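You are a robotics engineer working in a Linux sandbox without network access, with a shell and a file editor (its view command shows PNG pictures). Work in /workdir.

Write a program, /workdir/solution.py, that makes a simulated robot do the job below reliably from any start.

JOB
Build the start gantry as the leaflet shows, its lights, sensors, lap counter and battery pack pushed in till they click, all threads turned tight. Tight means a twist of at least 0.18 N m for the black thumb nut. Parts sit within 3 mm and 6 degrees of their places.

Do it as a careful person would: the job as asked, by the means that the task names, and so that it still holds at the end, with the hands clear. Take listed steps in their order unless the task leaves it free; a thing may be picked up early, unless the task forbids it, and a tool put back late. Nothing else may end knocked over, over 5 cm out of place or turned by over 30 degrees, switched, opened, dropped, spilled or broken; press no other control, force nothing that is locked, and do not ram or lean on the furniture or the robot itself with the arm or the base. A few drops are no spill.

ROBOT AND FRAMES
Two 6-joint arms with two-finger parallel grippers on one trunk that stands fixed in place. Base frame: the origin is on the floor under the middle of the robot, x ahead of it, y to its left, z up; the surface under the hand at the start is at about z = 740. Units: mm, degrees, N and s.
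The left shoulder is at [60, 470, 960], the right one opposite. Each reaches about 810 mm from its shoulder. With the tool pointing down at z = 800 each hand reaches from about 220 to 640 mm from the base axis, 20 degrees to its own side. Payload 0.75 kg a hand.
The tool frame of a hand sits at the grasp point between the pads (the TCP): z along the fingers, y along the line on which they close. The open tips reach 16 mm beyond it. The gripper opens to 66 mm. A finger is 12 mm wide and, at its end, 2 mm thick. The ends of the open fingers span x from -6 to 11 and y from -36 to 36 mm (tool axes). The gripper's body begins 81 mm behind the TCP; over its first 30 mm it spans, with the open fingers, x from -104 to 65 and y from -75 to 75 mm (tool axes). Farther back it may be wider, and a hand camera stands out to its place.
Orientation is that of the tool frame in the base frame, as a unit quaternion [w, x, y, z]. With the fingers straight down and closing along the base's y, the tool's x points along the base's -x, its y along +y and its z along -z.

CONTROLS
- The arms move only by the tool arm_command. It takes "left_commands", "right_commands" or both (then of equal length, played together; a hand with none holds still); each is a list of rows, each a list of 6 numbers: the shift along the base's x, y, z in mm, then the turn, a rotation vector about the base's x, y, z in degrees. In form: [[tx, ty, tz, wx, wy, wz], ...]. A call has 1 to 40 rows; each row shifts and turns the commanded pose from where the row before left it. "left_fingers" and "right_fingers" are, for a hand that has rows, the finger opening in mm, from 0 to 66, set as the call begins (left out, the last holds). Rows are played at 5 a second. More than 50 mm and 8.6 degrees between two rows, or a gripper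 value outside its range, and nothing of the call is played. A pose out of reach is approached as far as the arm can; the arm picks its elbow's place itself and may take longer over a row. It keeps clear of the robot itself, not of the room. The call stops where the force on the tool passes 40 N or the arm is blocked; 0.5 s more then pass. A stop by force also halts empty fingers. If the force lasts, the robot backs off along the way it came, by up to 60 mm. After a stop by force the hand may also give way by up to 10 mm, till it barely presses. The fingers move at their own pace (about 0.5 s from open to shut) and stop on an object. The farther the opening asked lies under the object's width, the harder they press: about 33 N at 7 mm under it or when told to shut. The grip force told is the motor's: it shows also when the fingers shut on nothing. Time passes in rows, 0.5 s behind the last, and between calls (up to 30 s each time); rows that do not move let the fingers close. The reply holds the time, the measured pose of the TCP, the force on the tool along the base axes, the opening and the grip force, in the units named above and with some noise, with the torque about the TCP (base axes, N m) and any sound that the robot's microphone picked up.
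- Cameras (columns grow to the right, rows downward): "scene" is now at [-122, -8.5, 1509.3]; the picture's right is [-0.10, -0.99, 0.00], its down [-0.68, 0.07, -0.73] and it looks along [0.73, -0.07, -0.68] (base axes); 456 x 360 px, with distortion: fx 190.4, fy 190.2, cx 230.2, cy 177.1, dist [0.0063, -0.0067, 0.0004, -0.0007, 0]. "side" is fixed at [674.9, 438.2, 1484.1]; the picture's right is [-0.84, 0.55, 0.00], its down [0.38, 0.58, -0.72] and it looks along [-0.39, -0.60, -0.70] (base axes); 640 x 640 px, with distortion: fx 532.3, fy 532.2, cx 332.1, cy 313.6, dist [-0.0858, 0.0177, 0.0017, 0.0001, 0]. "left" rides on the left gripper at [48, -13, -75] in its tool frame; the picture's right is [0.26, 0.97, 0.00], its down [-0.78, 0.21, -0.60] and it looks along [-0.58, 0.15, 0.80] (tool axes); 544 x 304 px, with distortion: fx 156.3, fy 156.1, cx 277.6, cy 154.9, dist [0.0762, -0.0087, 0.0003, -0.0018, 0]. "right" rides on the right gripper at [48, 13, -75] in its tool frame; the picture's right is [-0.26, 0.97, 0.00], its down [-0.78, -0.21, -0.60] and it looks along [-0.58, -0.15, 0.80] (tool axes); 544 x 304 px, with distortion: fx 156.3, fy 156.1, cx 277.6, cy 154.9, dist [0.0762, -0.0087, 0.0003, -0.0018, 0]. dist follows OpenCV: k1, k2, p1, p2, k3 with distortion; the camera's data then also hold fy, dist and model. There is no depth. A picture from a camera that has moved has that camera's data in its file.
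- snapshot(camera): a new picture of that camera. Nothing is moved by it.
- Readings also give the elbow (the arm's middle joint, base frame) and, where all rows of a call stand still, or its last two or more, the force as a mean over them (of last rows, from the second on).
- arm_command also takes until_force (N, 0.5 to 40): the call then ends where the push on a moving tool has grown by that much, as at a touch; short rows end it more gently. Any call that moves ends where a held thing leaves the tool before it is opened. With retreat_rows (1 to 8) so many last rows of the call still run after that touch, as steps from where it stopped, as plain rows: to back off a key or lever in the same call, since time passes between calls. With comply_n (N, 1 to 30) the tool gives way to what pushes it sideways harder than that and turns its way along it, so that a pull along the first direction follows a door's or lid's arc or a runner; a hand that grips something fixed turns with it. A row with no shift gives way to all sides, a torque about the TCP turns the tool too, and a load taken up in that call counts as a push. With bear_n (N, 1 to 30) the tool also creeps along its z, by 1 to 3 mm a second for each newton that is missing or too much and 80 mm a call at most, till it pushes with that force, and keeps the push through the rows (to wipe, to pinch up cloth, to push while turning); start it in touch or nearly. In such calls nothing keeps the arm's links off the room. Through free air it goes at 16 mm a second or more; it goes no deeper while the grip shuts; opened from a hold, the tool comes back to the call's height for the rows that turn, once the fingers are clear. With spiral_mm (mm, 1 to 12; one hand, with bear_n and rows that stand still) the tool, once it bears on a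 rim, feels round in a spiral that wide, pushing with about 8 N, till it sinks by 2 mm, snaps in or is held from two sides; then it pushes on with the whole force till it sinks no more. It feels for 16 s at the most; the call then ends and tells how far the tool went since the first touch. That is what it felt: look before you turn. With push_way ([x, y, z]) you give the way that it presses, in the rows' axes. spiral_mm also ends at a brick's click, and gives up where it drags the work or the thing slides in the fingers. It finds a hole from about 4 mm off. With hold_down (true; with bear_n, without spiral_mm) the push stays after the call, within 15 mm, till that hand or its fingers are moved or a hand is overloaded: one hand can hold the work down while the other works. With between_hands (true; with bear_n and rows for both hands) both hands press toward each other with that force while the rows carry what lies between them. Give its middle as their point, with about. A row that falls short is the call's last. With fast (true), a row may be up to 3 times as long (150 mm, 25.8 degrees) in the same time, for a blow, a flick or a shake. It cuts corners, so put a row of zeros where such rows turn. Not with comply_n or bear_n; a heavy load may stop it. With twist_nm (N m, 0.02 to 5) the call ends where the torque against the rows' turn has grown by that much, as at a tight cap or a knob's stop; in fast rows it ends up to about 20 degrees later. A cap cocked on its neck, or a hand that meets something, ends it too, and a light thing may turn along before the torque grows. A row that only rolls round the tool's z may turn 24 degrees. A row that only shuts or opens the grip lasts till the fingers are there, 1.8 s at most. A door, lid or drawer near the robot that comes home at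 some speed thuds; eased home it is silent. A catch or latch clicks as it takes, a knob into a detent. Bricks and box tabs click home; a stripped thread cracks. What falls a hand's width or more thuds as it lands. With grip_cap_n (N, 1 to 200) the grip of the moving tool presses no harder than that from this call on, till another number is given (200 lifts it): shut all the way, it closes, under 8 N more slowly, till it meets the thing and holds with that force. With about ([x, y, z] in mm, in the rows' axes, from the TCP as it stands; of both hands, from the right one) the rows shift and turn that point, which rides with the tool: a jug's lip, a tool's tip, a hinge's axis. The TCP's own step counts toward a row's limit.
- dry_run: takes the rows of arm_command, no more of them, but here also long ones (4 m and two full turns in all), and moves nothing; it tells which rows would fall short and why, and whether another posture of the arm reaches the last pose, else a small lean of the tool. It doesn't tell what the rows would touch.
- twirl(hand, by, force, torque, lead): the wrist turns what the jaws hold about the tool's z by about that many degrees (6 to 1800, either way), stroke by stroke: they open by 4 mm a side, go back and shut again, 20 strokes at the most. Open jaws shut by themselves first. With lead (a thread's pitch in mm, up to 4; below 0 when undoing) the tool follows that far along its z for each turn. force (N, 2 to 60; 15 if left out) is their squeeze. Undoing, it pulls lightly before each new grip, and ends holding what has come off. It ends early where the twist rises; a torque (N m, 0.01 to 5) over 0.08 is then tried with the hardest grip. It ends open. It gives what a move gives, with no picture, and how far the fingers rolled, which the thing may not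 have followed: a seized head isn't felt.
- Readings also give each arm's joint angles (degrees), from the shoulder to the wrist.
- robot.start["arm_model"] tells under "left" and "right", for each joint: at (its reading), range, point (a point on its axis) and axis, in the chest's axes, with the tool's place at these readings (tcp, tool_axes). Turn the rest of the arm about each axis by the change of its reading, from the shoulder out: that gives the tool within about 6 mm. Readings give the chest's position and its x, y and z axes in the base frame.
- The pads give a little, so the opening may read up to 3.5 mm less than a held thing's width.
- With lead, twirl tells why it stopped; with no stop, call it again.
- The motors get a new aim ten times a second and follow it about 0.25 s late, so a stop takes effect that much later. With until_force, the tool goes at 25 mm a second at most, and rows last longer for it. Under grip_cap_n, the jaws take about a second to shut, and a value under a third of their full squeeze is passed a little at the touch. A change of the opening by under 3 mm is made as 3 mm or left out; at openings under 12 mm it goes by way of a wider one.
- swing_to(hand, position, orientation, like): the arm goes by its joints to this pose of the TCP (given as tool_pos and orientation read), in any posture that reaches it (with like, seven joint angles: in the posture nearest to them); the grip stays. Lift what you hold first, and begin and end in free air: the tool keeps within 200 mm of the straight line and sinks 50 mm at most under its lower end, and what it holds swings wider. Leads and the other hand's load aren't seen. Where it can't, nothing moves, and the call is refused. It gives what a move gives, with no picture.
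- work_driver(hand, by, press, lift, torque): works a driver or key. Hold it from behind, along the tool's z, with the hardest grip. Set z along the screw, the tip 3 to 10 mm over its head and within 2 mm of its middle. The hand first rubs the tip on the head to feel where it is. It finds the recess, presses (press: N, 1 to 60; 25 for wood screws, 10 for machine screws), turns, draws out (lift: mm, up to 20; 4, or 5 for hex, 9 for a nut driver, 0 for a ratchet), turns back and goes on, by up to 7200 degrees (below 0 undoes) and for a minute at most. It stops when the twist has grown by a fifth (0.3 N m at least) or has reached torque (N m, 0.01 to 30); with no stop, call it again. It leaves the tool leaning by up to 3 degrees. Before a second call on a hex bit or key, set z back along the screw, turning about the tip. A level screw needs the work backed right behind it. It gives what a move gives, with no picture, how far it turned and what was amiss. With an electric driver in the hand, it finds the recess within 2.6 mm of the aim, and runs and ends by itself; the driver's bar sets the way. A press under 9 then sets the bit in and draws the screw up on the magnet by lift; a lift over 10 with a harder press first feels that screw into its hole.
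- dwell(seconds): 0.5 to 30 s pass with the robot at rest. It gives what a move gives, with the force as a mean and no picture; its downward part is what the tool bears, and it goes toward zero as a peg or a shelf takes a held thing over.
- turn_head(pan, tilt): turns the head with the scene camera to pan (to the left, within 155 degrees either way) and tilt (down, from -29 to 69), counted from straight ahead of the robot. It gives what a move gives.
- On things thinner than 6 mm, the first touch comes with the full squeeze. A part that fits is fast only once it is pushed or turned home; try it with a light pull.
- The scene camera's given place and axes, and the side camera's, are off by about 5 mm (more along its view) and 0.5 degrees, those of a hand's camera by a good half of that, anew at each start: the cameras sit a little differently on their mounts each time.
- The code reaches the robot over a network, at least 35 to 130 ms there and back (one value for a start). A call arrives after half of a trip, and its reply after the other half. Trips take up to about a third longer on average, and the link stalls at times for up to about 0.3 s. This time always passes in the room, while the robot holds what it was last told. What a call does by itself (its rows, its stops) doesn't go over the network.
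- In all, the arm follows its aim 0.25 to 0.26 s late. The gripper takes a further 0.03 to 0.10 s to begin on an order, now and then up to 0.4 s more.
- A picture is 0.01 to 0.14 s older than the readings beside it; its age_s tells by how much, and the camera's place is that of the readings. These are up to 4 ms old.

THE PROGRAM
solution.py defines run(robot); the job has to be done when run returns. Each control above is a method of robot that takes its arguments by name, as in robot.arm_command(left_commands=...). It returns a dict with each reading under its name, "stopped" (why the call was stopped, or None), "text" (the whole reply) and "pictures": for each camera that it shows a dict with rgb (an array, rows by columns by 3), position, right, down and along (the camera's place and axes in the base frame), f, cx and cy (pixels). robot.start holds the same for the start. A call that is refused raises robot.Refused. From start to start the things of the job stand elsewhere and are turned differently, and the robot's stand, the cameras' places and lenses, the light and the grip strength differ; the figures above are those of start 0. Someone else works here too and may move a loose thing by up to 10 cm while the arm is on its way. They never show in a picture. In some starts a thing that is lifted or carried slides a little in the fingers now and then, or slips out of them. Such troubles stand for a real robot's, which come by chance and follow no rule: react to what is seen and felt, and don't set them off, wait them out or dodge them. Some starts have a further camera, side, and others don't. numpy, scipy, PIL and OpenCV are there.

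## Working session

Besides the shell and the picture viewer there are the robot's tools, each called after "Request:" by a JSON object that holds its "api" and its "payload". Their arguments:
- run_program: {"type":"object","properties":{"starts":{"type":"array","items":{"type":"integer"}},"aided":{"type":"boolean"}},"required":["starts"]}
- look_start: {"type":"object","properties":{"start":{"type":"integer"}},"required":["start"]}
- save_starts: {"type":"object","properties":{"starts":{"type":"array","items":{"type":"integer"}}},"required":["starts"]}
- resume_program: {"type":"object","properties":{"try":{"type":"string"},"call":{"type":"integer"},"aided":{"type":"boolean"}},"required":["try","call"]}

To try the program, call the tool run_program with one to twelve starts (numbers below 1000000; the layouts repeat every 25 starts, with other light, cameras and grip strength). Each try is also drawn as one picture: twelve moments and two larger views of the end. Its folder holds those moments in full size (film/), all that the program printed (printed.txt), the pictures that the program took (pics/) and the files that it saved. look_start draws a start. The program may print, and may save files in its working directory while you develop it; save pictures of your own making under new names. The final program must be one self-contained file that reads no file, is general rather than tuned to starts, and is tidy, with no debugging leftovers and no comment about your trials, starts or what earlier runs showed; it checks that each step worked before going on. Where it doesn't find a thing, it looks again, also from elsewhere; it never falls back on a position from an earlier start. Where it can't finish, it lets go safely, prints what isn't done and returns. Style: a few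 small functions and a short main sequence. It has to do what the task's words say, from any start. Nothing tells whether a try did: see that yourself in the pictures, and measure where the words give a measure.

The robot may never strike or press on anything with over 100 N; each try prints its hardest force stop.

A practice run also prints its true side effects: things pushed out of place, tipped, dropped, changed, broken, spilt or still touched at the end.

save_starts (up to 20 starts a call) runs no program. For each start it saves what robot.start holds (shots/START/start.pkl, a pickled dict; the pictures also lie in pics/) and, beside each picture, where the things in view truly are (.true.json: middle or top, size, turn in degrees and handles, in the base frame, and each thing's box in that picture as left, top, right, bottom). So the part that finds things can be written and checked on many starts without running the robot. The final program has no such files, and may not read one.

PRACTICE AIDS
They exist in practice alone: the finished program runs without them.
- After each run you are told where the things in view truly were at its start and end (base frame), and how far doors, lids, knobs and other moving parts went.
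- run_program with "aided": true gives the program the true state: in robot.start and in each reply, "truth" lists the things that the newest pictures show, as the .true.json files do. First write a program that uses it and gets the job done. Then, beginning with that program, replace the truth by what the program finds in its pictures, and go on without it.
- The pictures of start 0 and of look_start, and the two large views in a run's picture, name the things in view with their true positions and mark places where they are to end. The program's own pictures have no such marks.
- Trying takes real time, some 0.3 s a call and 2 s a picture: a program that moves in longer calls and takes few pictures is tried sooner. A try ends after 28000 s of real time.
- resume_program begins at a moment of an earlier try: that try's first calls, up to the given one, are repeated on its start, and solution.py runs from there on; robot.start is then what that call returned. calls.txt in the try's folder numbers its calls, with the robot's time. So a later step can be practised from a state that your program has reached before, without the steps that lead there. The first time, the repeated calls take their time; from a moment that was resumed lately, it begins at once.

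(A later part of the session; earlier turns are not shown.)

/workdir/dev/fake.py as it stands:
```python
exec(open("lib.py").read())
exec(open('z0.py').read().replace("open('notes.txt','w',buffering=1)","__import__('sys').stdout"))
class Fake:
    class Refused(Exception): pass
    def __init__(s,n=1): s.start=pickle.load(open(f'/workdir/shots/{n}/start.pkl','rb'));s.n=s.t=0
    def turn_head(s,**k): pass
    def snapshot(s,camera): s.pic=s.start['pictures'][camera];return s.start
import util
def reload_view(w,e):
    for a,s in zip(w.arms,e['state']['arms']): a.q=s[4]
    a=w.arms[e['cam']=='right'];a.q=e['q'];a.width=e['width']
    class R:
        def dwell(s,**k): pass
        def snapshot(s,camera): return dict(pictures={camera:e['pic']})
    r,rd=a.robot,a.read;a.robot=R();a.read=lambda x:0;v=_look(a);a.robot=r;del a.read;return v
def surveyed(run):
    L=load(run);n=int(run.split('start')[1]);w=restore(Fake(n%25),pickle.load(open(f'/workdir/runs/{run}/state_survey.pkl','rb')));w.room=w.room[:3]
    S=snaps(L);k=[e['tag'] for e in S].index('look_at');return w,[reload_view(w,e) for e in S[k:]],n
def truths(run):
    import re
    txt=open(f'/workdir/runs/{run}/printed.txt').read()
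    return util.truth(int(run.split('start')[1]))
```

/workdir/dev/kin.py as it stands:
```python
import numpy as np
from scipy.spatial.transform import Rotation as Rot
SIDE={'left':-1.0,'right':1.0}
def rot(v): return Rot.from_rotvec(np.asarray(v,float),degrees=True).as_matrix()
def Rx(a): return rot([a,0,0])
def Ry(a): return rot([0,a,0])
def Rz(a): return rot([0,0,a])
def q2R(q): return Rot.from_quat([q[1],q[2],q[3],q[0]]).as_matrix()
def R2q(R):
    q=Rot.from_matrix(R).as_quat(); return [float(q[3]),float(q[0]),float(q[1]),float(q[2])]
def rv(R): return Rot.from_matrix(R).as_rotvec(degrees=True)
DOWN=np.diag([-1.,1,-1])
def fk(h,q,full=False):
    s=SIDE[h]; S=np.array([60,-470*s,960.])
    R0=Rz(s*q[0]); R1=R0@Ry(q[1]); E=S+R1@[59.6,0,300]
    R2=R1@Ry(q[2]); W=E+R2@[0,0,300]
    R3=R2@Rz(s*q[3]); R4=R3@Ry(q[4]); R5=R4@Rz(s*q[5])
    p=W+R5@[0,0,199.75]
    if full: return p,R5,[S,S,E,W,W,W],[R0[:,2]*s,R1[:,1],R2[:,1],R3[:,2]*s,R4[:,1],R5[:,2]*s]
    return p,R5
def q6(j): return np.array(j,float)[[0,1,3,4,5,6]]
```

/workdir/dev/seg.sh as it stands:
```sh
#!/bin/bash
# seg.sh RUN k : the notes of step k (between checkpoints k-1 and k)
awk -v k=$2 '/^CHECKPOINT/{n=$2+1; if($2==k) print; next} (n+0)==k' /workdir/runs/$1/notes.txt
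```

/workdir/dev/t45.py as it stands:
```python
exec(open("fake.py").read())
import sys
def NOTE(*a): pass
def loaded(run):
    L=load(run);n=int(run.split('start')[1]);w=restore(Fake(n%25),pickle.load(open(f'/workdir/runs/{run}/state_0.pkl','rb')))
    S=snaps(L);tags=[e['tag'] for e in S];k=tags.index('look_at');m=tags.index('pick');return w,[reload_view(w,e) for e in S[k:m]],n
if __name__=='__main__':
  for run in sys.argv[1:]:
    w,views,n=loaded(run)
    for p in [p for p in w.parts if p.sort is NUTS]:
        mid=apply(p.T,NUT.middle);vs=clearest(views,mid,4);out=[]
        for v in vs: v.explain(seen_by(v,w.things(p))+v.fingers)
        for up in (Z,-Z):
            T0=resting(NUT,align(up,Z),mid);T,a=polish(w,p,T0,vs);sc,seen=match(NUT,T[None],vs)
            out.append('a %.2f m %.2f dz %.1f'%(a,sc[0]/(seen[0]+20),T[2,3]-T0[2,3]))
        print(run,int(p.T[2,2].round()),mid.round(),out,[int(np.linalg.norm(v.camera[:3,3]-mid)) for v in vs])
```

```bash
cd /workdir/dev; cat bench.sh bench.py lib.py; ls ../runs | tr '\n' ' ' | cut -c1-3000
```

```text
cd /workdir/runs; A=($(ls -d $@)); cd ../dev; h=$((${#A[@]}/2))
(python bench.py ${A[@]:0:$h} > /tmp/a.txt 2>&1 & python bench.py ${A[@]:$h} > /tmp/b.txt 2>&1; wait); cat /tmp/a.txt /tmp/b.txt
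"""bench.py RUN... : finds all parts again from a run's first pictures"""
exec(open("t45.py").read().split("if __name__")[0])
NAMES={'gantry beam':'beam','gantry post':'post','black thumb nut':'thumb nut','red start light':'red light','yellow start light':'yellow light','green start light':'green light'}
_locate=locate;F=[]
def locate(w,p,place,views):
    r=_locate(w,p,place,views);F.append((p.sort,r,R[0]));return r
R=[None]
def NOTE(*a):
    if a[0]=='    locate': R[0]=a[-1]
for run in sys.argv[1:]:
    if run.startswith('019'): w,V,n=surveyed(run);place_fixtures(w,V)
    else: w,V,n=loaded(run)
    t=time.process_time();F.clear();low,high=w.bounds-[[45],[0]]
    d=search(w,w.parts,V,low,high);tr=util.truth(n%25);b=[x for x in tr if x['name']=='start line base'][0]['centre'];M=pose([b[0],b[1],740])@inv(w.base.T);out=[]
    for sort in SORTS:
        C=[x for x in tr if NAMES.get(x['name'],x['name'])==sort.name];s=sort.name[:3]+':'
        for _,(q,T,sure),rv in [f for f in F if f[0] is sort]:
            if T is None: continue
            es=[np.linalg.norm(x['centre']-apply(M@T,sort.shape.middle)) for x in C] or [0];e=min(es);used=any(p.T is T for p in w.parts)
            if used:
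                s+=' %.2f'%q+'' +('' if sure else '?')+('/%.2f'%rv.max() if len(rv) and rv.max()>q-0.15 else '')+('!!%.0f'%e if e>3.5 else '')
                if C and abs(angle(T[:3,2],Z)-C[int(np.argmin(es))]['tilt'])>4: s+='!!tilt%.0f(%d)'%(angle(T[:3,2],Z),C[int(np.argmin(es))]['tilt'])
                if sort in(COUNTERS,BATTERIES) and T[2,:3]@sort.rests[0][0]<0.9: s+=' x'+str(T[:3,0].round(1))
            elif q>0.4: s+=' [%.2f%s]'%(q,' ok!' if e<10 else '')
        out.append(s+' MISSING'*sum(p.T is None and p.sort is sort for p in w.parts))
    print(run[4:],len(V),'cpu %.0f'%(time.process_time()-t),' '.join(out),flush=True)
import glob as _g
for _f in sorted(_g.glob('/workdir/dev/src/[a-k]_*.py')): exec(compile(open(_f).read(),_f,'exec'))
import pickle
from util import load,snaps,mont,ortho,q6
import kin
np.set_printoptions(precision=2,suppress=True,linewidth=170)
def draw(view,things,fitted,k=3,boxx=None,spacing=1.5):
    im=cv2.resize(np.clip(view.rgb,0,255).astype(np.uint8),None,fx=k,fy=k,interpolation=cv2.INTER_CUBIC)
    for w in fitted:
        _,px,_,_=outline(view,things,w,spacing)
        for u,v in (px+0.5)*k-0.5: cv2.circle(im,(int(round(u*8)),int(round(v*8))),6,(255,0,255),-1,cv2.LINE_AA,3)
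    if boxx is not None:
        x0,y0,x1,y1=[int(max(0,b)*k) for b in boxx]; im=im[y0:y1,x0:x1]
    return im
def toolpose(r,h): return pose(r[h+'_tool_pos'],kin.q2R(r[h+'_orientation']))
003_start0 004_start3 005_start1 005_start14 005_start2 006_start1 007_start1 007_start3 007_start6 008_start0 008_start18 009_start18 009_start43 010_start18 010_start43 011_start18 011_start43 012_start1 012_start26 013_start1 014_start43 015_start43 016_start43 017_start43 018_start43 019_start100 019_start101 019_start102 019_start103 019_start104 019_start105 019_start107 019_start109 019_start111 019_start112 019_start113 019_start116 020_start104 021_start104 022_start100 022_start101 022_start103 022_start104 023_start126 023_start127 023_start130 023_start131 023_start133 023_start134 023_start135 023_start136 023_start137 023_start138 024_start139 024_start140 024_start141 024_start142 024_start143 024_start144 024_start145 024_start146 024_start147 024_start148 024_start149 025_start145 026_start150 026_start151 026_start152 026_start153 026_start154 026_start155 026_start156 026_start157 026_start162 026_start164 026_start166 026_start169 027_start183 027_start184 027_start185 027_start186 027_start188 027_start190 027_start192 027_start193 027_start195 027_start196 027_start197 027_start198 032_start184 032_start185 032_start186 032_start188 032_start190 032_start192 032_start193 032_start195 032_start196 032_start197 
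```

```bash
cd /workdir/dev; ./seg.sh 032_start193 1 | cut -c1-220 | head -120
```

```text
plan post 0.35 left 22 None
 # 0 call 9 t 23.30
pick post left lean 15.17 0.82 1.25 [-0.0, 0.5, -1.7, -0.3, 0.1, -0.8]
    settle [-0.1, -1.3, -0.4, -0.0, 0.0, -0.1]
    settle [2.6, -1.3, 2.4, -0.1, -0.5, 0.0]
    settle [-1.3, 1.1, -1.5, 0.2, 0.2, -0.2]
  miss [0.4, 0.0, 0.1, -0.2, -0.2, 0.2]
  miss [0.1, 0.3, -0.6, -0.0, 0.1, 0.1]
  width 21.10 22
plan post 0.18 left 22.10 None
** DROP post [23.0, 154.0, 103.0]
** TROUBLE the post is not where it was 
    locate post 2 [0.5, 0.4, 0.3, 0.3, 0.3, 0.4, -0.1, 0.1, 0.1, 0.3, 0.1] [0.4, 0.3, 0.3, 0.3, -0.1, 0.1, 0.1, 0.3, 0.1]
    locate post 3 [-0.1, -0.1, -0.1, 0.1, 0.0, -0.9, -0.1, -0.3, -0.1, -0.6, 0.1] [-0.1, -0.1, -0.1, 0.1, -0.9, -0.3, -0.6]
    locate post 2 [0.1, 0.1, -0.2, -0.3, -0.2, 0.1, -0.0, -0.3, -0.1, -0.3, 0.3] [0.1, 0.1, -0.2, -0.3, 0.1, -0.0, -0.3, -0.1, -0.3]
    locate post 1 [0.1, -0.1, -0.1, -0.2, -0.3, -0.5] [-0.1, -0.1, -0.2, -0.3, -0.5]
    locate post 1 [0.0, 0.0, -0.1, -0.0, -0.1, -0.4, -0.5, -0.4, -0.4, -0.2, 0.0] [0.0, -0.1, -0.0, -0.1, -0.4, -0.5, -0.4, -0.4, -0.2, 0.0]
    locate post 2 [-0.1, -0.1, -0.5, -0.2, -0.3, -0.1, -0.2, -0.3, -0.4, -0.3, -1.0] [-0.1, -0.5, -0.2, -0.3, -0.1, -0.2, -0.4, -0.3, -1.0]
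    locate post 1 [0.0, 0.0, -0.0, -0.3, -0.3, -0.3] [0.0, -0.0, -0.3, -0.3, -0.3]
    locate post 1 [0.2, 0.4, -0.0, 0.4, 0.0, 0.2, -0.1, -0.2, 0.1, -0.2, 0.2] [0.2, -0.0, 0.4, 0.0, 0.2, -0.1, -0.2, 0.2]
  found post [(0.46, 0, 592, -50, 749), (0.09, 0, 455, 38, 758), (0.31, 0, 591, -54, 753), (0.06, 0, 319, 233, 793), (0.03, 0, 372, 230, 793), (-0.07, 0, 485, -22, 793), (0.03, 0, 431, 225, 751), (0.44, 0, 323, -9, 752)]
    locate post 3 [0.1, -0.3, 0.2, 0.2, 0.2, -0.1, 0.2, 0.2, -0.0, 0.1, -0.1] [-0.3, 0.2, 0.2, 0.2, -0.1, 0.2, -0.0, 0.1, -0.1]
    locate post 3 [-0.1, -0.1, -0.1, 0.1, 0.0, -0.9, -0.1, -0.3, -0.1, -0.6, 0.1] [-0.1, -0.1, -0.1, 0.1, -0.9, -0.3, -0.6]
    locate post 1 [0.3, 0.2, 0.3, 0.2, 0.2, 0.2] [0.2, 0.3, 0.2, 0.2, 0.2]
    locate post 3 [0.0, 0.1, 0.1, 0.0, -0.2, 0.2, 0.2, 0.2, 0.0, -0.3, 0.2] [0.0, 0.1, -0.2, 0.2, 0.2, 0.2, 0.0]
    locate post 1 [0.1, -0.1, -0.1, -0.2, -0.3, -0.5] [-0.1, -0.1, -0.2, -0.3, -0.5]
    locate post 1 [0.0, 0.0, -0.1, -0.0, -0.1, -0.4, -0.5, -0.4, -0.4, -0.2, 0.0] [0.0, -0.1, -0.0, -0.1, -0.4, -0.5, -0.4, -0.4, -0.2, 0.0]
    locate post 2 [-0.1, -0.1, -0.5, -0.2, -0.3, -0.1, -0.2, -0.3, -0.4, -0.3, -1.0] [-0.1, -0.5, -0.2, -0.3, -0.1, -0.2, -0.4, -0.3, -1.0]
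    locate post 1 [0.0, 0.0, -0.0, -0.3, -0.3, -0.3] [0.0, -0.0, -0.3, -0.3, -0.3]
  found post [(0.2, 0, 594, -29, 767), (0.09, 0, 455, 38, 758), (0.3, 0, 599, -44, 751), (0.24, 0, 454, -91, 763), (0.06, 0, 319, 233, 793), (0.03, 0, 372, 230, 793), (-0.07, 0, 485, -22, 793), (0.03, 0, 431, 225, 751)]
    locate post 4 [-0.1, -0.1, -0.4, -0.2, -0.1, -0.7, -0.3, 0.2, -0.5, 0.1, -0.0] [-0.1, -0.1, -0.4, -0.2, -0.7, -0.3, 0.1, -0.0]
    locate post 4 [0.4, 0.2, 0.2, 0.0, 0.1, 0.3, 0.1, -0.1, 0.2, -0.2, 0.2] [0.2, 0.2, 0.0, 0.1, 0.1, -0.1, 0.2, -0.2, 0.2]
    locate post 4 [-0.0, -0.2, -0.2, -0.3, -0.2, -1.4, -0.1, -0.6, -0.2, -0.2, -0.8] [-0.2, -0.2, -0.3, -0.2, -1.4, -0.6, -0.2, -0.2, -0.8]
    locate post 4 [-0.1, -0.1, -0.1, -0.2, -0.3, 0.9, -0.3, -0.7, -0.5, -0.4, 0.5] [-0.1, -0.1, -0.2, -0.3, -0.3, -0.7, -0.5, -0.4, 0.5]
  found post [(0.19, 0, 455, 33, 782), (0.37, 0, 575, -47, 752), (-0.05, 0, 481, 22, 797), (0.9, 1, 464, 40, 767)]
** refound 1 20 0.90 [24.0, 105.0, 27.0] err 4 tilt 111/111
plan post 0.35 left 22 None
 # 21 call 97 t 256.80
pick post left lean 15.45 0.81 1.29 [-0.6, -0.1, -1.7, 0.0, 0.5, -0.5]
    settle [0.2, -0.5, -0.5, 0.0, 0.2, -0.2]
  miss [0.9, 0.6, -0.1, 0.0, -0.1, 0.3]
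  miss [1.0, 0.0, 1.0, -0.1, -0.0, 0.3]
  width 21.10 22
plan post 0.18 left 22.10 None
** DROP post [19.0, 156.0, 169.0]
** TROUBLE the post is not where it was 
    locate post 3 [1.1, 0.9, 0.9, 0.2, 0.2, 0.9] [0.9, 0.9, 0.2, 0.9]
  found post [(1.13, 1, 457, 196, 751)]
** refound 22 3 1.13 [18.0, 261.0, 11.0] err 5 tilt 90/90
plan post 2.99 left 22 None
 # 25 call 128 t 317.80
pick post left lean 29.37 0.74 0.96 [-0.1, -1.8, -0.6, 0.3, 0.4, 0.1]
    settle [0.4, -0.3, -0.2, 0.0, -0.1, -0.4]
    settle [0.5, -1.5, 0.5, -0.1, -0.2, 0.1]
    settle [-0.8, 0.3, 1.0, 0.0, 0.1, 0.2]
  miss [0.5, 0.7, -0.7, 0.2, -0.1, 0.5]
  miss [1.8, 0.3, -0.0, 0.2, -0.4, 0.4]
  width 21.10 22
plan post 1.14 left 22.10 None
 # 26 call 142 t 351.00
  grip [0.84, 0.74] [-1.4, 0.4, 1.2, -0.3, -0.9, -0.2]
  gantry 0.92 [-0.5, 0.7, 0.8, 0.2, -0.2, 0.0]
  aim [-1.0, 0.1, 42.4] 42.72 [0.8, 0.8, -0.4] [0.5, 1.1, -1.1]
    settle [-5.7, 1.8, -14.9, 1.8, -0.2, -1.2]
    settle [-4.1, -6.8, 6.4, -0.9, 0.4, -0.4]
    settle [1.4, -5.3, 6.7, -0.9, -0.3, 0.2]
 # 27 call 147 t 360.70
  grip [0.58, 0.71] [1.8, -0.2, -2.0, 0.1, -13.9, 0.1]
  gantry 0.82 [0.4, -0.1, 0.4, 0.0, -0.2, 0.0]
  aim [-1.8, 22.8, 21.9] 24.79 [15.0, 0.1, -0.1] [-6.1, 6.4, 6.9]
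    settle [-1.7, -6.0, 4.5, -0.8, 0.2, -0.6]
    settle [-0.0, -2.6, 4.5, -0.5, -0.2, -0.1]
    settle [1.3, -0.9, 1.6, -0.1, 0.1, 0.0]
  probe [-0.4, -2.9, 2.8, -0.3, 0.0, -0.5] [-5.5, 4.4, 10.4]
  wiggled [-1.2, -5.9, 1.4, -0.8, -0.0, -0.8] [3.8, -1.7, 4.7]
 # 28 call 154 t 376.90
  grip [0.25, 0.57] [1.7, -0.1, -1.5, 0.1, -26.4, -0.0]
  gantry 0.81 [-0.2, -0.4, 0.3, -0.0, -0.2, 0.0]
  aim [-0.9, 22.6, 23.5] 28.26 [25.6, -0.2, -0.5] [3.8, -1.2, 4.2]
      || stopped in row 4 (left hand): the force on the tool passed its limit at 40 N (the readings are from after the stop); the commanded pose is now the measured one
** TROUBLE stopped in row 4 (left hand): the force on the tool passed its limit at 40 N (the readings are from after the stop); the commanded pose is now the measured one 
plan post 7.18 left 22.10 [305.5, 188.1, 751.0]
 # 29 call 163 t 403.50
  grip [0.54, 0.46] [-2.2, 0.2, 0.7, 0.1, 1.0, -0.3]
    settle [0.8, -1.1, 0.2, -0.0, -0.0, -0.1]
  down [-1.5, 1.3, -0.2, 0.2, -0.1, 0.4]
plan post 2.98 left 22 None
 # 30 call 174 t 422.30
pick post left lean 29.57 0.77 0.98 [-1.1, 1.9, -1.1, 0.4, -0.1, 0.2]
    settle [0.7, -0.2, 0.2, -0.1, -0.2, -0.0]
    settle [0.3, -1.2, 0.8, -0.2, -0.1, -0.1]
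    settle [-0.4, 0.6, 0.0, 0.3, 0.0, 0.1]
  miss [0.0, 0.0, -0.2, 0.1, 0.1, 0.2]
  miss [0.9, -0.1, 0.3, 0.1, -0.1, 0.0]
  width 21.10 22
plan post 1.14 left 22.10 None
 # 31 call 188 t 457.60
  grip [0.81, 0.74] [-0.2, 0.4, 0.2, -0.3, -0.6, -0.1]
  gantry 0.92 [0.1, 0.7, 0.9, 0.2, -0.2, -0.0]
  aim [-1.4, 1.4, 43.3] 43.50 [0.3, 0.7, -0.4] [-1.7, 0.8, -1.6]
    settle [-4.9, 2.7, -14.9, 1.6, -0.3, -1.0]
    settle [-2.6, -5.2, 7.0, -0.8, 0.6, 0.1]
    settle [1.5, -4.3, 7.2, -1.0, -0.2, -0.1]
 # 32 call 193 t 468.70
  grip [0.46, 0.63] [2.0, -0.3, -2.1, 0.2, -13.5, -0.0]
  gantry 0.85 [-0.2, -0.6, 0.7, 0.1, -0.1, -0.0]
  aim [-1.2, 21.7, 21.4] 24.20 [14.6, -0.2, 0.2] [-6.6, 5.6, 6.3]
    settle [-2.3, -5.1, 4.8, -0.3, 0.1, -0.3]
    settle [0.1, -2.0, 2.0, -0.4, -0.1, -0.2]
    settle [0.8, -0.8, 2.4, -0.3, 0.1, -0.1]
  probe [-0.4, -1.7, 2.2, -0.5, 0.1, -0.2] [-4.8, 4.4, 8.7]
 # 33 call 199 t 481.70
  grip [0.33, 0.64] [1.9, -0.2, -1.6, 0.6, -22.9, -0.1]
  gantry 0.86 [0.3, -0.1, 0.3, 0.1, -0.3, 0.1]
  aim [-0.5, 22.6, 23.3] 27.56 [22.5, 0.3, 0.5] [-4.2, 3.5, 8.8]
      || stopped in row 3 (left hand): the force on the tool passed its limit at 40 N (the readings are from after the stop); the commanded pose is now the measured one
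** TROUBLE stopped in row 3 (left hand): the force on the tool passed its limit at 40 N (the readings are from after the stop); the commanded pose is now the measured one 
plan post 7.92 left 22.10 [417.7, 297.2, 751.0]
 # 34 call 207 t 502.00
  grip [0.62, 0.53] [-0.7, 0.2, 1.4, 0.1, 0.7, 0.6]
```

```bash
cd /workdir/dev; (./bench.sh '027*' > /tmp/bench027.txt 2>&1 &) ; cat ov.py; python ov.py 032_start193 2 25 26 27 28
```

```text
"""ov.py RUN k idx... : overlays of the snaps (negative k: no overlay)"""
exec(open("fake.py").read())
import sys
run=sys.argv[1];k=float(sys.argv[2]);L=load(run);S=snaps(L);n=int(run.split('start')[1])
if len(sys.argv)<4: print([(i,e['tag'],e['cam'][0]) for i,e in enumerate(S)]);sys.exit()
def NOTE(*a): pass
ims=[]
for i in map(int,sys.argv[3:]):
    e=S[i];w=restore(Fake(n%25),e['state']);v=reload_view(w,e);a=w.arms[e['cam']=='right'];th=[]
    if a.held: check_grip(a,v);th=[(a.held.shape,a.held.T)]
    if e['tag'] in('take_aim','slide_in','tighten'):
        try: B=sight_gantry(a,v,apply(inv(w.base.T),a.tool[:3,3]-20*Z))
        except Trouble: B=w.base.T
        w.base.T=B
        for p in w.parts:
            if p.seat is not None: p.T=B@p.seat
    sc=seen_by(v,th+w.things())+v.fingers;K=abs(k)
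    ims.append(draw(v,sc,range(len(sc)) if k>0 else [],K,(190,50,370,220) if K>3.5 else (90,0,454,304) if K>2 else None,2.5))
mont(ims,3 if K>3.5 else 2,'../v/a.png',labels=sys.argv[3:])
```

View /workdir/v/a.png

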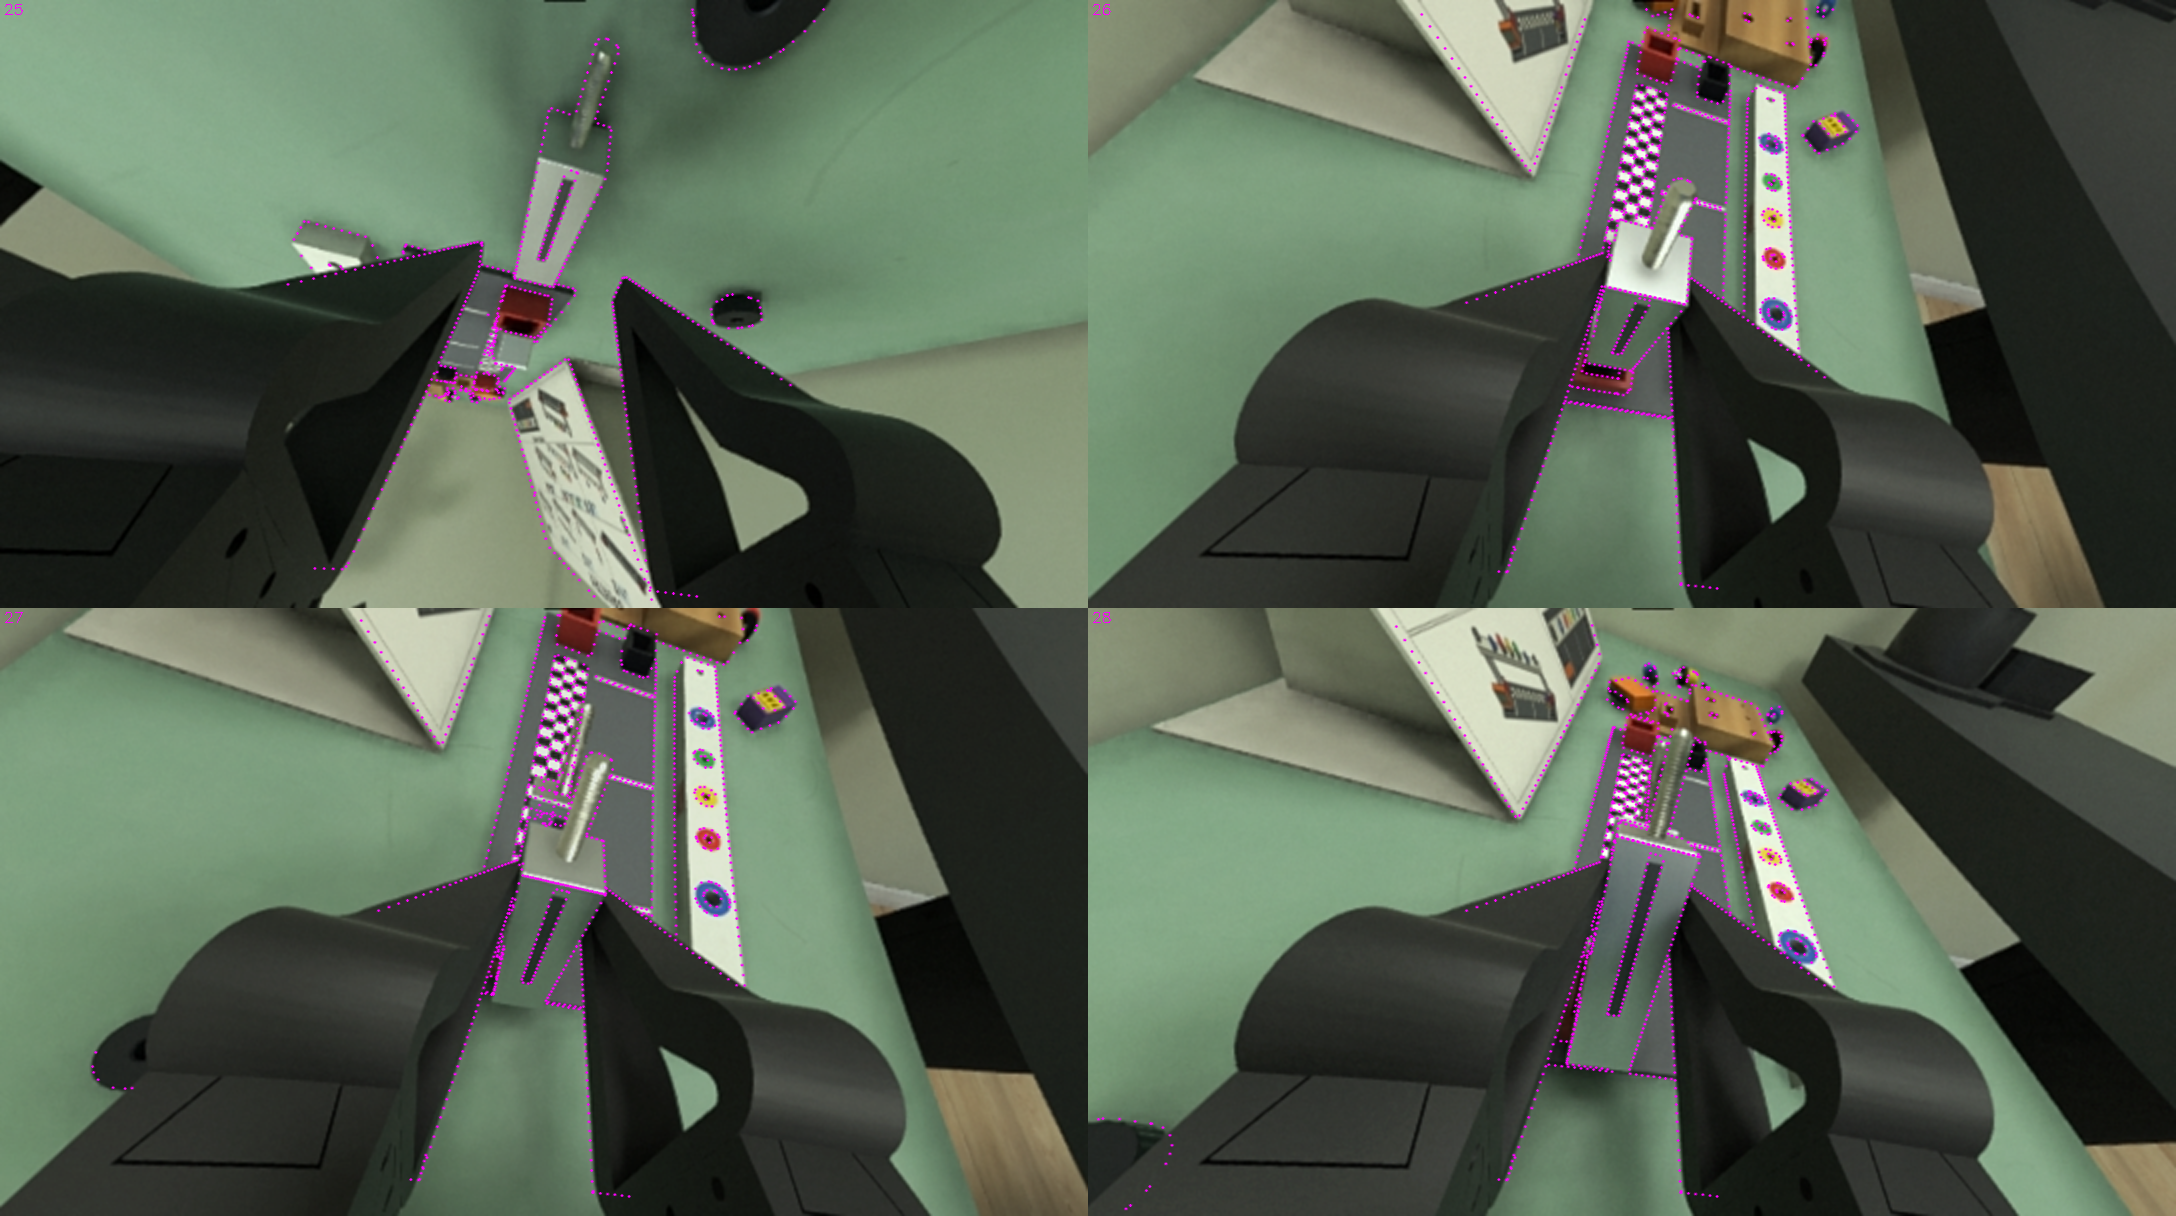

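```bash
cd /workdir/dev; ./seg.sh 032_start186 10 | grep -v locate | cut -c1-200 | head -60; echo ------; ./seg.sh 032_start192 10 | grep -v locate | cut -c1-200 | head -50
```

```text
plan green light 3.66 right 22 None
 # 89 call 664 t 1470.10
pick green light right lean 34.24 0.81 1.23 [-0.2, 0.5, -0.9, -0.2, 0.6, 0.4]
    settle [1.0, -0.0, -1.3, -0.0, -0.5, 0.1]
    settle [0.1, -0.5, 0.9, -0.2, 0.4, -0.1]
  miss [0.3, -0.6, 0.3, -0.2, 0.1, 0.1]
  miss [-0.1, -0.2, -0.6, -0.0, 0.2, 0.0]
  width 22.40 22
plan green light 2.59 right 23.40 None
** DROP green light [46.0, -106.0, 170.0]
** TROUBLE the green light is not where it was 
  found green light [(1.06, 0, 476, -178, 758)]
  found green light [(1.07, 1, 476, -178, 758)]
** refound 90 4 1.07 [47.0, -70.0, 18.0] err 10 tilt 92/94
plan green light 31.63 right 22 None
      || stopped in row 15 (right hand): the force on the tool passed its limit at 43 N (the readings are from after the stop); the commanded pose is now the measured on
      * lag right [3.5, -6.1, 57.3, -1.1, -3.0, -1.0] [51.0, 29.0, 103.0, -69.0, 47.0, 116.0] t 1555.00
** TROUBLE stopped in row 15 (right hand): the force on the tool passed its limit at 43 N (the readings are from after the stop); the commanded pose is now the measured one 
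plan green light 31.63 right 22 None
      || stopped in row 15 (right hand): the force on the tool passed its limit at 44 N (the readings are from after the stop); the commanded pose is now the measured on
      * lag right [14.6, -7.2, 53.2, -1.3, -4.1, -0.2] [50.0, 31.0, 102.0, -72.0, 46.0, 118.0] t 1568.50
** TROUBLE stopped in row 15 (right hand): the force on the tool passed its limit at 44 N (the readings are from after the stop); the commanded pose is now the measured one 
plan green light 31.63 right 22 None
      || stopped in row 16 (right hand): the force on the tool passed its limit at 43 N (the readings are from after the stop); the commanded pose is now the measured on
      * lag right [11.7, -9.0, 55.9, -0.6, -3.9, -1.8] [50.0, 30.0, 103.0, -71.0, 46.0, 118.0] t 1582.00
** TROUBLE stopped in row 16 (right hand): the force on the tool passed its limit at 43 N (the readings are from after the stop); the commanded pose is now the measured one 
plan green light 31.63 right 22 None
      || stopped in row 16 (right hand): the force on the tool passed its limit at 43 N (the readings are from after the stop); the commanded pose is now the measured on
      * lag right [14.6, -7.9, 53.1, -1.3, -4.2, 0.0] [50.0, 31.0, 103.0, -72.0, 45.0, 118.0] t 1595.80
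** TROUBLE stopped in row 16 (right hand): the force on the tool passed its limit at 43 N (the readings are from after the stop); the commanded pose is now the measured one 
plan green light 31.63 right 22 None
      || stopped in row 15 (right hand): the force on the tool passed its limit at 42 N (the readings are from after the stop); the commanded pose is now the measured on
      * lag right [13.3, -8.0, 53.8, -0.8, -3.7, -1.3] [50.0, 31.0, 102.0, -71.0, 46.0, 118.0] t 1609.20
** TROUBLE stopped in row 15 (right hand): the force on the tool passed its limit at 42 N (the readings are from after the stop); the commanded pose is now the measured one 
plan green light 31.63 right 22 None
      || stopped in row 15 (right hand): the force on the tool passed its limit at 44 N (the readings are from after the stop); the commanded pose is now the measured on
      * lag right [12.9, -8.6, 53.3, -0.9, -3.8, -0.9] [50.0, 30.0, 103.0, -71.0, 46.0, 118.0] t 1622.60
** TROUBLE stopped in row 15 (right hand): the force on the tool passed its limit at 44 N (the readings are from after the stop); the commanded pose is now the measured one 
plan green light 31.63 right 22 None
      || stopped in row 15 (right hand): the force on the tool passed its limit at 43 N (the readings are from after the stop); the commanded pose is now the measured on
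      * lag right [13.2, -8.6, 56.3, -0.3, -3.8, -1.7] [50.0, 30.0, 102.0, -71.0, 46.0, 118.0] t 1635.70
** TROUBLE stopped in row 15 (right hand): the force on the tool passed its limit at 43 N (the readings are from after the stop); the commanded pose is now the measured one 
** FAILED 9 stopped in row 15 (right hand): the force on the tool passed its limit at 43 N (the readings are from after the stop); the commanded pose is now the measured one
CHECKPOINT 10 call 736 t 1643.40 cpu 316
------
plan green light 4.24 right 22 None
 # 128 call 890 t 1898.00
pick green light right lean 34.36 0.81 1.24 [-0.1, 0.5, 0.1, -0.4, 0.2, 0.3]
    settle [1.5, 1.0, -0.5, 0.2, -0.4, 0.2]
    settle [-0.7, -0.2, 0.5, 0.1, 0.0, -0.0]
  miss [-0.1, 0.1, -0.1, 0.2, 0.1, 0.1]
  miss [-0.7, -0.8, -0.4, -0.1, 0.0, -0.2]
  width 20.60 22
plan green light 2.56 right 21.60 None
** DROP green light [-8.0, -136.0, 168.0]
      || heard: thud
** TROUBLE the green light is not where it was 
  found green light [(1.08, 0, 454, -199, 766)]
  found green light [(1.1, 1, 454, -199, 766)]
** refound 129 4 1.10 [-1.0, -133.0, 26.0] err 22 tilt 27/28
plan green light 3.11 right 22 None
** TROUBLE there is no free way 
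plan green light 3.23 right 22 None
** TROUBLE there is no free way 
plan green light 3.35 right 22 None
** TROUBLE there is no free way 
plan green light 3.46 right 22 None
** TROUBLE there is no free way 
plan green light 3.58 right 22 None
** TROUBLE there is no free way 
plan green light 3.70 right 22 None
** TROUBLE there is no free way 
plan green light 3.79 right 22 None
** TROUBLE there is no free way 
** FAILED 9 there is no free way
CHECKPOINT 10 call 930 t 1981.70 cpu 396
```

```bash
cd /workdir/dev; ./seg.sh 032_start185 9 | grep -v locate | cut -c1-200 | head -40; echo ------; ./seg.sh 032_start185 10 | grep -v locate | cut -c1-200 | head -30; echo -----;  grep -n FAILED ../runs/032_start188/notes.txt; for k in 6 7; do ./seg.sh 032_start188 $k | grep -v locate | grep -E '^\*\*|plan|pick' | cut -c1-200 | head -30; done; cat fake.py
```

```text
plan yellow light 3.25 right 22 None
 # 125 call 756 t 1683.60
pick yellow light right lean 33.64 0.91 1.32 [-0.9, 1.7, -0.2, 0.1, 0.1, 2.0]
    settle [0.4, 0.7, -0.8, -0.1, -0.2, -0.0]
    settle [-0.2, 0.2, -0.2, 0.0, -0.2, -0.1]
  miss [0.4, 0.5, 1.4, 0.2, 0.1, 0.0]
  miss [2.0, 0.2, 1.1, 0.2, -0.2, -0.4]
  width 20.50 22
plan yellow light 1.19 right 21.50 None
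** DROP yellow light [44.0, -123.0, 165.0]
      || heard: thud
** TROUBLE the yellow light is not where it was 
  found yellow light [(1.05, 0, 465, -169, 757)]
  found yellow light [(0.98, 1, 465, -169, 757)]
** refound 126 4 0.98 [29.0, -111.0, 17.0] err 7 tilt 96/94
plan yellow light 43.46 right 22 [296.0, -178.1, 753.5]
** TROUBLE the yellow light is out of reach 
  found yellow light [(1.0, 0, 465, -171, 755)]
  found yellow light [(1.05, 0, 466, -170, 757)]
  found yellow light [(1.0, 1, 466, -169, 757)]
** refound 130 5 1.00 [29.0, -111.0, 17.0] err 7 tilt 92/94
plan yellow light 40.16 right 22 [296.0, -178.1, 753.5]
** TROUBLE the yellow light is out of reach 
  found yellow light [(0.96, 0, 466, -170, 757)]
  found yellow light [(0.89, 1, 466, -169, 757)]
** refound 135 4 0.89 [29.0, -111.0, 17.0] err 7 tilt 94/94
plan yellow light 38.79 right 22 [296.0, -178.1, 753.5]
** TROUBLE the yellow light is out of reach 
  found yellow light [(0.95, 0, 466, -170, 758)]
  found yellow light [(0.78, 0, 466, -169, 757), (0.45, 0, 488, -212, 802), (0.2, 0, 351, -284, 748), (0.32, 0, 494, -231, 831)]
  found yellow light [(0.91, 1, 466, -169, 757)]
** refound 139 5 0.91 [29.0, -111.0, 17.0] err 7 tilt 94/94
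plan yellow light 41.87 right 22 [296.0, -178.1, 753.5]
** TROUBLE the yellow light is out of reach 
  found yellow light [(0.93, 0, 466, -170, 758)]
  found yellow light [(0.82, 1, 466, -170, 758)]
** refound 144 4 0.82 [29.0, -111.0, 18.0] err 7 tilt 93/94
plan yellow light 44.98 right 44 [280.5, -100.5, 753.5]
** TROUBLE the yellow light is out of reach 
  found yellow light [(0.94, 0, 466, -170, 758)]
------
plan green light 4.75 right 22 None
 # 156 call 900 t 2096.70
pick green light right lean 24.16 0.73 1.13 [-1.6, -0.5, -0.5, 0.2, 0.0, -0.6]
    settle [1.1, 0.7, 1.1, 0.1, -0.1, 0.2]
    settle [-0.3, -0.8, -1.3, 0.0, -0.1, 0.2]
  miss [-0.4, -0.3, -0.8, 0.0, -0.1, 0.0]
  miss [-0.3, -0.7, -1.2, -0.0, -0.1, 0.1]
  width 20.40 22
plan green light 1.89 right 21.40 None
** DROP green light [11.0, -135.0, 184.0]
      || heard: thud
** TROUBLE the green light is not where it was 
  found green light [(1.16, 0, 462, -133, 759)]
  found green light [(1.13, 0, 463, -133, 758)]
  found green light [(0.77, 0, 465, -135, 752), (0.19, 0, 446, -124, 762), (0.5, 0, 441, -138, 764), (0.94, 1, 463, -134, 756)]
** refound 157 5 0.94 [27.0, -76.0, 16.0] err 7 tilt 94/94
plan green light 9.98 right 22 None
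** TROUBLE there is no free way 
plan green light 10.09 right 22 None
** TROUBLE there is no free way 
plan green light 10.21 right 22 None
** TROUBLE there is no free way 
plan green light 10.33 right 22 None
** TROUBLE there is no free way 
plan green light 10.45 right 22 None
** TROUBLE there is no free way 
plan green light 10.56 right 22 None
** TROUBLE there is no free way 
plan green light 10.68 right 22 None
** TROUBLE there is no free way 
-----
411:** FAILED 6 there is no free way
plan lane sensor 4.55 right 20 None
pick lane sensor right lean 14.64 0.83 1.20 [-0.2, -0.1, -0.6, -0.1, 0.1, 0.6]
plan lane sensor 3.07 right 19.50 None
** DROP lane sensor [73.0, -175.0, 125.0]
** TROUBLE the lane sensor is not where it was 
** refound 58 3 1.22 [68.0, -193.0, 9.0] err 8 tilt 79/79
plan lane sensor 3.02 right 20 None
pick lane sensor right lean 18.78 0.80 1.18 [-0.4, 0.3, -0.0, 0.0, -0.0, 0.3]
plan lane sensor 1.73 right 19.50 None
plan lane sensor 4.55 right 20 None
pick lane sensor right lean 44.93 0.88 1.30 [0.0, 0.5, -0.2, -0.0, 0.1, 0.4]
plan lane sensor 1.95 right 19.50 None
** DROP lane sensor [-1.0, -158.0, 155.0]
** TROUBLE the lane sensor is not where it was 
** refound 66 4 1.23 [-1.0, -177.0, 13.0] err 6 tilt 60/62
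plan lane sensor 25.11 right 20 None
** TROUBLE there is no free way 
plan lane sensor 25.20 right 20 None
** TROUBLE there is no free way 
plan lane sensor 25.28 right 20 None
** TROUBLE there is no free way 
plan lane sensor 25.36 right 20 None
** TROUBLE there is no free way 
plan lane sensor 25.44 right 20 None
** TROUBLE there is no free way 
plan lane sensor 25.52 right 20 None
** TROUBLE there is no free way 
plan lane sensor 25.60 right 20 None
** TROUBLE there is no free way 
** FAILED 6 there is no free way
exec(open("lib.py").read())
exec(open('z0.py').read().replace("open('notes.txt','w',buffering=1)","__import__('sys').stdout"))
class Fake:
    class Refused(Exception): pass
    def __init__(s,n=1): s.start=pickle.load(open(f'/workdir/shots/{n}/start.pkl','rb'));s.n=s.t=0
    def turn_head(s,**k): pass
    def snapshot(s,camera): s.pic=s.start['pictures'][camera];return s.start
import util
def reload_view(w,e):
    for a,s in zip(w.arms,e['state']['arms']): a.q=s[4]
    a=w.arms[e['cam']=='right'];a.q=e['q'];a.width=e['width']
    class R:
        def dwell(s,**k): pass
        def snapshot(s,camera): return dict(pictures={camera:e['pic']})
    r,rd=a.robot,a.read;a.robot=R();a.read=lambda x:0;v=_look(a);a.robot=r;del a.read;return v
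def surveyed(run):
    L=load(run);n=int(run.split('start')[1]);w=restore(Fake(n%25),pickle.load(open(f'/workdir/runs/{run}/state_survey.pkl','rb')));w.room=w.room[:3]
    S=snaps(L);k=[e['tag'] for e in S].index('look_at');return w,[reload_view(w,e) for e in S[k:]],n
def truths(run):
    import re
    txt=open(f'/workdir/runs/{run}/printed.txt').read()
    return util.truth(int(run.split('start')[1]))
```

```bash
cd /workdir/dev; cp -r src src_old7; cat ed.py; grep -n "raised(" src/*.py | cut -c1-170; grep -h "^plan" ../runs/02[3467]_*/notes.txt | awk '{for(i=2;i<=NF;i++) if($i ~ /^[0-9]+\.[0-9]+$/){print int($i); break}}' | sort -n | uniq -c | tr '\n' ';'; cat dry.py; cat /tmp/a.txt /tmp/b.txt
```

```text
def sub(f,a,b,n=1):
    s=open('/workdir/dev/src/'+f).read();assert s.count(a)>=1,(f,a);open('/workdir/dev/src/'+f,'w').write(s.replace(a,b) if n==0 else s.replace(a,b,n))
def between(f,a,b,new):
    s=open('/workdir/dev/src/'+f).read();i=s.index(a);j=s.index(b,i+1) if b else len(s);open('/workdir/dev/src/'+f,'w').write(s[:i]+new+s[j:])
src/i_plan.py:23:def raised(tools, height):
src/i_plan.py:43:                q = arm.flaws.joints(raised(tools[left], height))
src/j_skills.py:14:    travel(arm, raised(tool, height))
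src/j_skills.py:21:    path = joints_for(arm, raised(tool, 11 * shares))
src/j_skills.py:81:    settle(arm, raised(tool, 24))
src/j_skills.py:83:        sink(arm, raised(tool, height + 12), raised(tool, height))
src/j_skills.py:84:        NOTE('  miss', difference(raised(tool, height), arm.tool))
src/j_skills.py:85:        if np.linalg.norm(difference(raised(tool, height), arm.tool)[:3]) > 6.5:
src/j_skills.py:127:    part, T, tool = arm.held, arm.tool @ arm.grip, raised(arm.tool, 3)
src/j_skills.py:140:    glide(arm, raised(arm.tool, 35), 7)
src/j_skills.py:149:    settle(arm, raised(tool, 7), 4)
src/j_skills.py:150:    sink(arm, raised(tool, 7), raised(tool, -3))
src/j_skills.py:401:            return glide(arm, raised(arm.tool, 35), 7)
src/j_skills.py:402:        back = joints_for(arm, raised(tools, 11))[::-1]
src/k_main.py:32:            glide(arm, raised(arm.tool, 40), 7)
    360 0;    238 1;     50 2;    183 3;     86 4;     61 5;     40 6;     47 7;     29 8;     26 9;     15 10;      7 11;      9 12;      8 13;      6 14;      3 15;      1 17;      1 19;      2 20;      8 22;      1 23;      8 56;      7 57;      4 170;"""dry.py RUN... : runs the job on a kinematic stand-in, with vision stubbed"""
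exec(open("fake.py").read())
import sys
class Dry:
    class Refused(Exception): pass
    def __init__(s,d):
        s.aim={n:a[1] for n,a in zip(SIDES,d['arms'])};s.q={n:a[4] for n,a in zip(SIDES,d['arms'])};s.wd={n:66 for n in SIDES};s.n=s.t=0;s.turned=0;s.m=0
        for n in SIDES:
            if s.aim[n] is None: s.aim[n]=chain(SIDES[n],s.q[n])[0][0]
        s.start=s.reply()
    def reply(s,text='',stopped=None):
        o=dict(text=text,stopped=stopped,t=s.t)
        for n,side in SIDES.items():
            q=s.q[n];T=chain(side,q)[0][0]
            o.update({n+'_joint angles':np.insert(q,2,0),n+'_orientation':np.roll(Rotation.from_matrix(T[:3,:3]).as_quat(),1),n+'_tool_pos':T[:3,3],n+'_grip_width':s.wd[n],n+'_force':[0,0,0],n+'_moment':[0,0,s.m]})
        return o
    def dwell(s,seconds): s.t+=3;s.n+=2;return s.reply()
    def go(s,n):
        side=SIDES[n];q=unchain(side,s.aim[n][None]);assert np.isfinite(q).all(),'unreachable'
        for _ in range(1): q=q+DROOP*gravity(side,q)
        band=PLAY+GRIND*np.abs(gravity(side,q))[0];q=np.clip(s.q[n],q[0]-band,q[0]+band)
        if np.abs(q-s.q[n]).max()>30: print('!! jump',s.q[n],q)
        s.q[n]=q
    def swing_to(s,hand,position,orientation,like=None):
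        s.aim[hand]=pose(position,Rotation.from_quat(np.roll(orientation,-1)).as_matrix());s.go(hand);return s.reply()
    def arm_command(s,**k):
        n='left' if 'left_commands' in k else 'right';rows=np.array(k[n+'_commands']);s.n+=1;s.t+=0.8+0.2*len(rows);by=[f.name for f in traceback.extract_stack()];a=W.arms[n=='right']
        assert len(rows)<=40 and np.linalg.norm(rows[:,:3],axis=1).max()<=50 and np.linalg.norm(rows[:,3:],axis=1).max()<=8.6
        if n+'_fingers' in k:
            s.wd[n]=k[n+'_fingers'] or (25 if 'tighten' in by else sys._getframe(len(by)-1-by.index('pick')).f_locals['width']-1);s.m=0
        worst=0
        for r in rows:
            s.aim[n]=nudged(s.aim[n],r);s.go(n)
            if 'travel' in by:
                c=risk(a,s.q[n][None],s.wd[n],W.obstacles(),3,a.held)[0]
                if c>worst: worst=c;wq=s.q[n]
            if 'prove' in by: s.m=0.3
            if 'spin' in by:
                s.turned+=abs(r[5])
                if s.turned>2200 and 'twist_nm' in k: s.aim[n]=chain(SIDES[n],s.q[n])[0][0];s.turned=0;s.m=0.3;return s.reply(stopped='twist')
        if worst>1: print('!! touch in travel %.1f'%worst,wq.round(),[(T[:3,3].round(),risk(a,wq[None],s.wd[n],[(sh,T)],3,a.held)[0].round(1)) for sh,T in W.obstacles() if risk(a,wq[None],s.wd[n],[(sh,T)],3,a.held)[0]>0.5][:2])
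        return s.reply('heard: snap' if 'push' in by else '')
class V:
    camera=pose();fingers=[]
    def explain(s,x): pass
def look(arm): arm.read(arm.robot.dwell(0.5));return V()
def fit(*a,**k): return pose(),0.9
def outline(*a): return [np.zeros((5,3))]
def feel_depth(*a): return 0*Z
def match(shape,poses,*a): return np.ones(len(poses)),np.ones(len(poses))
def polish(world,part,T,views,s=0): return T,0.9
def appraise(*a): return [1.0]
verbose='-v' in sys.argv
def NOTE(*a):
    if verbose or a[0] in('plan','tighten','  first stroke','pick') or a[0].startswith('**'):
        print(*[('%.1f'%x if isinstance(x,(float,np.floating)) else np.round(x).astype(int).tolist() if isinstance(x,np.ndarray) else x) for x in (a if verbose else a[:5] if a[0]=='pick' else (a[0][0],a[2])+a[5:] if a[0]=='plan' else a)],end='\n' if verbose else '; ')
for run in [r for r in sys.argv[1:] if r!='-v']:
    d=pickle.load(open(f'/workdir/runs/{run}/state_0.pkl' if '_' in run else f'/workdir/runs/019_start{run}/state_found.pkl','rb'));R=Dry(d);W=restore(R,d);W.room=W.room[:3];t0=time.process_time()
    for p in W.parts:
        if p.T is None: p.T=resting(p.shape,align(p.sort.rests[0][0],Z),np.array([350,330,0]))
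    persist(W,make_way);print()
    for step in STEPS:
        e=persist(W,install,*step)
        if e: print('FAILED',e);break
        print()
    print(run,'t %.0f calls %d cpu %.0f'%(R.t,R.n,time.process_time()-t0))
032_start184 27 5 true 127 doubt 0: 1.19 (0.76 h3.5) 45: 1.12 (0.68 h1.3) 90: 0.97 (0.56 h-0.3) 180: 1.17 (0.74 h6.3)
032_start184 38 3 true 0 doubt 0: 1.38 (0.92 h0.7) 45: 1.14 (0.73 h-1.7) 90: 0.99 (0.60 h-2.0) 180: 1.24 (0.78 h4.8)
032_start185 33 3 true 0  0: 1.27 (0.81 h0.3) 45: 1.07 (0.65 h-0.3) 180: 1.10 (0.66 h3.3)
032_start185 44 3 true 0 doubt 0: 1.18 (0.77 h0.8) 45: 1.19 (0.79 h-1.4) 180: 1.05 (0.63 h4.4)
032_start186 41 3 true 0 doubt 0: 1.00 (0.58 h0.2) 45: 0.95 (0.55 h-2.5) 90: 0.89 (0.52 h-0.8) 180: 0.90 (0.50 h3.9)
032_start186 50 3 true 0 doubt 0: 1.21 (0.79 h-1.3) 45: 1.03 (0.63 h-2.6) 180: 1.13 (0.71 h2.7)
032_start186 54 4 true 0 doubt 0: 1.30 (0.83 h0.0) 45: 1.14 (0.69 h-2.3) 90: 0.96 (0.58 h-3.4) 180: 1.31 (0.84 h4.2)
032_start188 31 3 true 90  45: 0.93 (0.54 h0.4) 90: 1.29 (0.87 h0.6)
032_start188 35 6 true 180 doubt 0: 1.25 (0.78 h-3.9) 45: 0.96 (0.51 h-6.9) 180: 1.35 (0.87 h0.3)
032_start190 34 4 true 90  0: 0.73 (0.45 h-0.3) 45: 0.68 (0.40 h3.2) 90: 1.21 (0.87 h0.1)
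032_start192 60 4 true 0 doubt 0: 0.97 (0.65 h102.6) 45: 0.71 (0.40 h96.9) 90: 0.72 (0.49 h96.6) 180: 0.87 (0.52 h105.1)
032_start195 46 6 true 180 doubt 0: 1.25 (0.79 h-5.5) 45: 0.82 (0.39 h-7.3) 180: 1.40 (0.94 h-1.2)
032_start196 37 6 true 180 doubt 0: 1.29 (0.84 h-4.4) 45: 0.88 (0.46 h-7.1) 180: 1.41 (0.95 h-0.1)
024_start141 73 3 true 58 doubt 0: 0.94 (0.49 h0.9) 45: 0.90 (0.45 h-1.3) 135: 0.87 (0.41 h-0.4) 180: 0.88 (0.41 h0.0)
026_start151 50 3 true 0 doubt 0: 1.30 (0.92 h-0.1) 45: 1.06 (0.67 h-2.4) 90: 0.81 (0.45 h-2.1) 180: 1.20 (0.80 h3.8)
026_start164 80 3 true 0 doubt 0: 1.32 (0.87 h-0.3) 45: 1.10 (0.67 h-2.6) 180: 1.20 (0.76 h3.6)
026_start166 49 3 true 0 doubt 0: 1.32 (0.89 h0.9) 45: 1.19 (0.76 h-1.0) 180: 1.20 (0.76 h4.8)
027_start190 63 3 true 0 doubt 0: 1.28 (0.84 h-0.2) 45: 1.11 (0.68 h-2.2) 90: 0.74 (0.39 h0.5) 180: 1.13 (0.70 h3.7)
027_start192 65 3 true 0 doubt 0: 1.17 (0.76 h-0.3) 45: 1.06 (0.67 h-1.7) 90: 1.02 (0.65 h-1.4) 180: 1.08 (0.66 h2.4)
```

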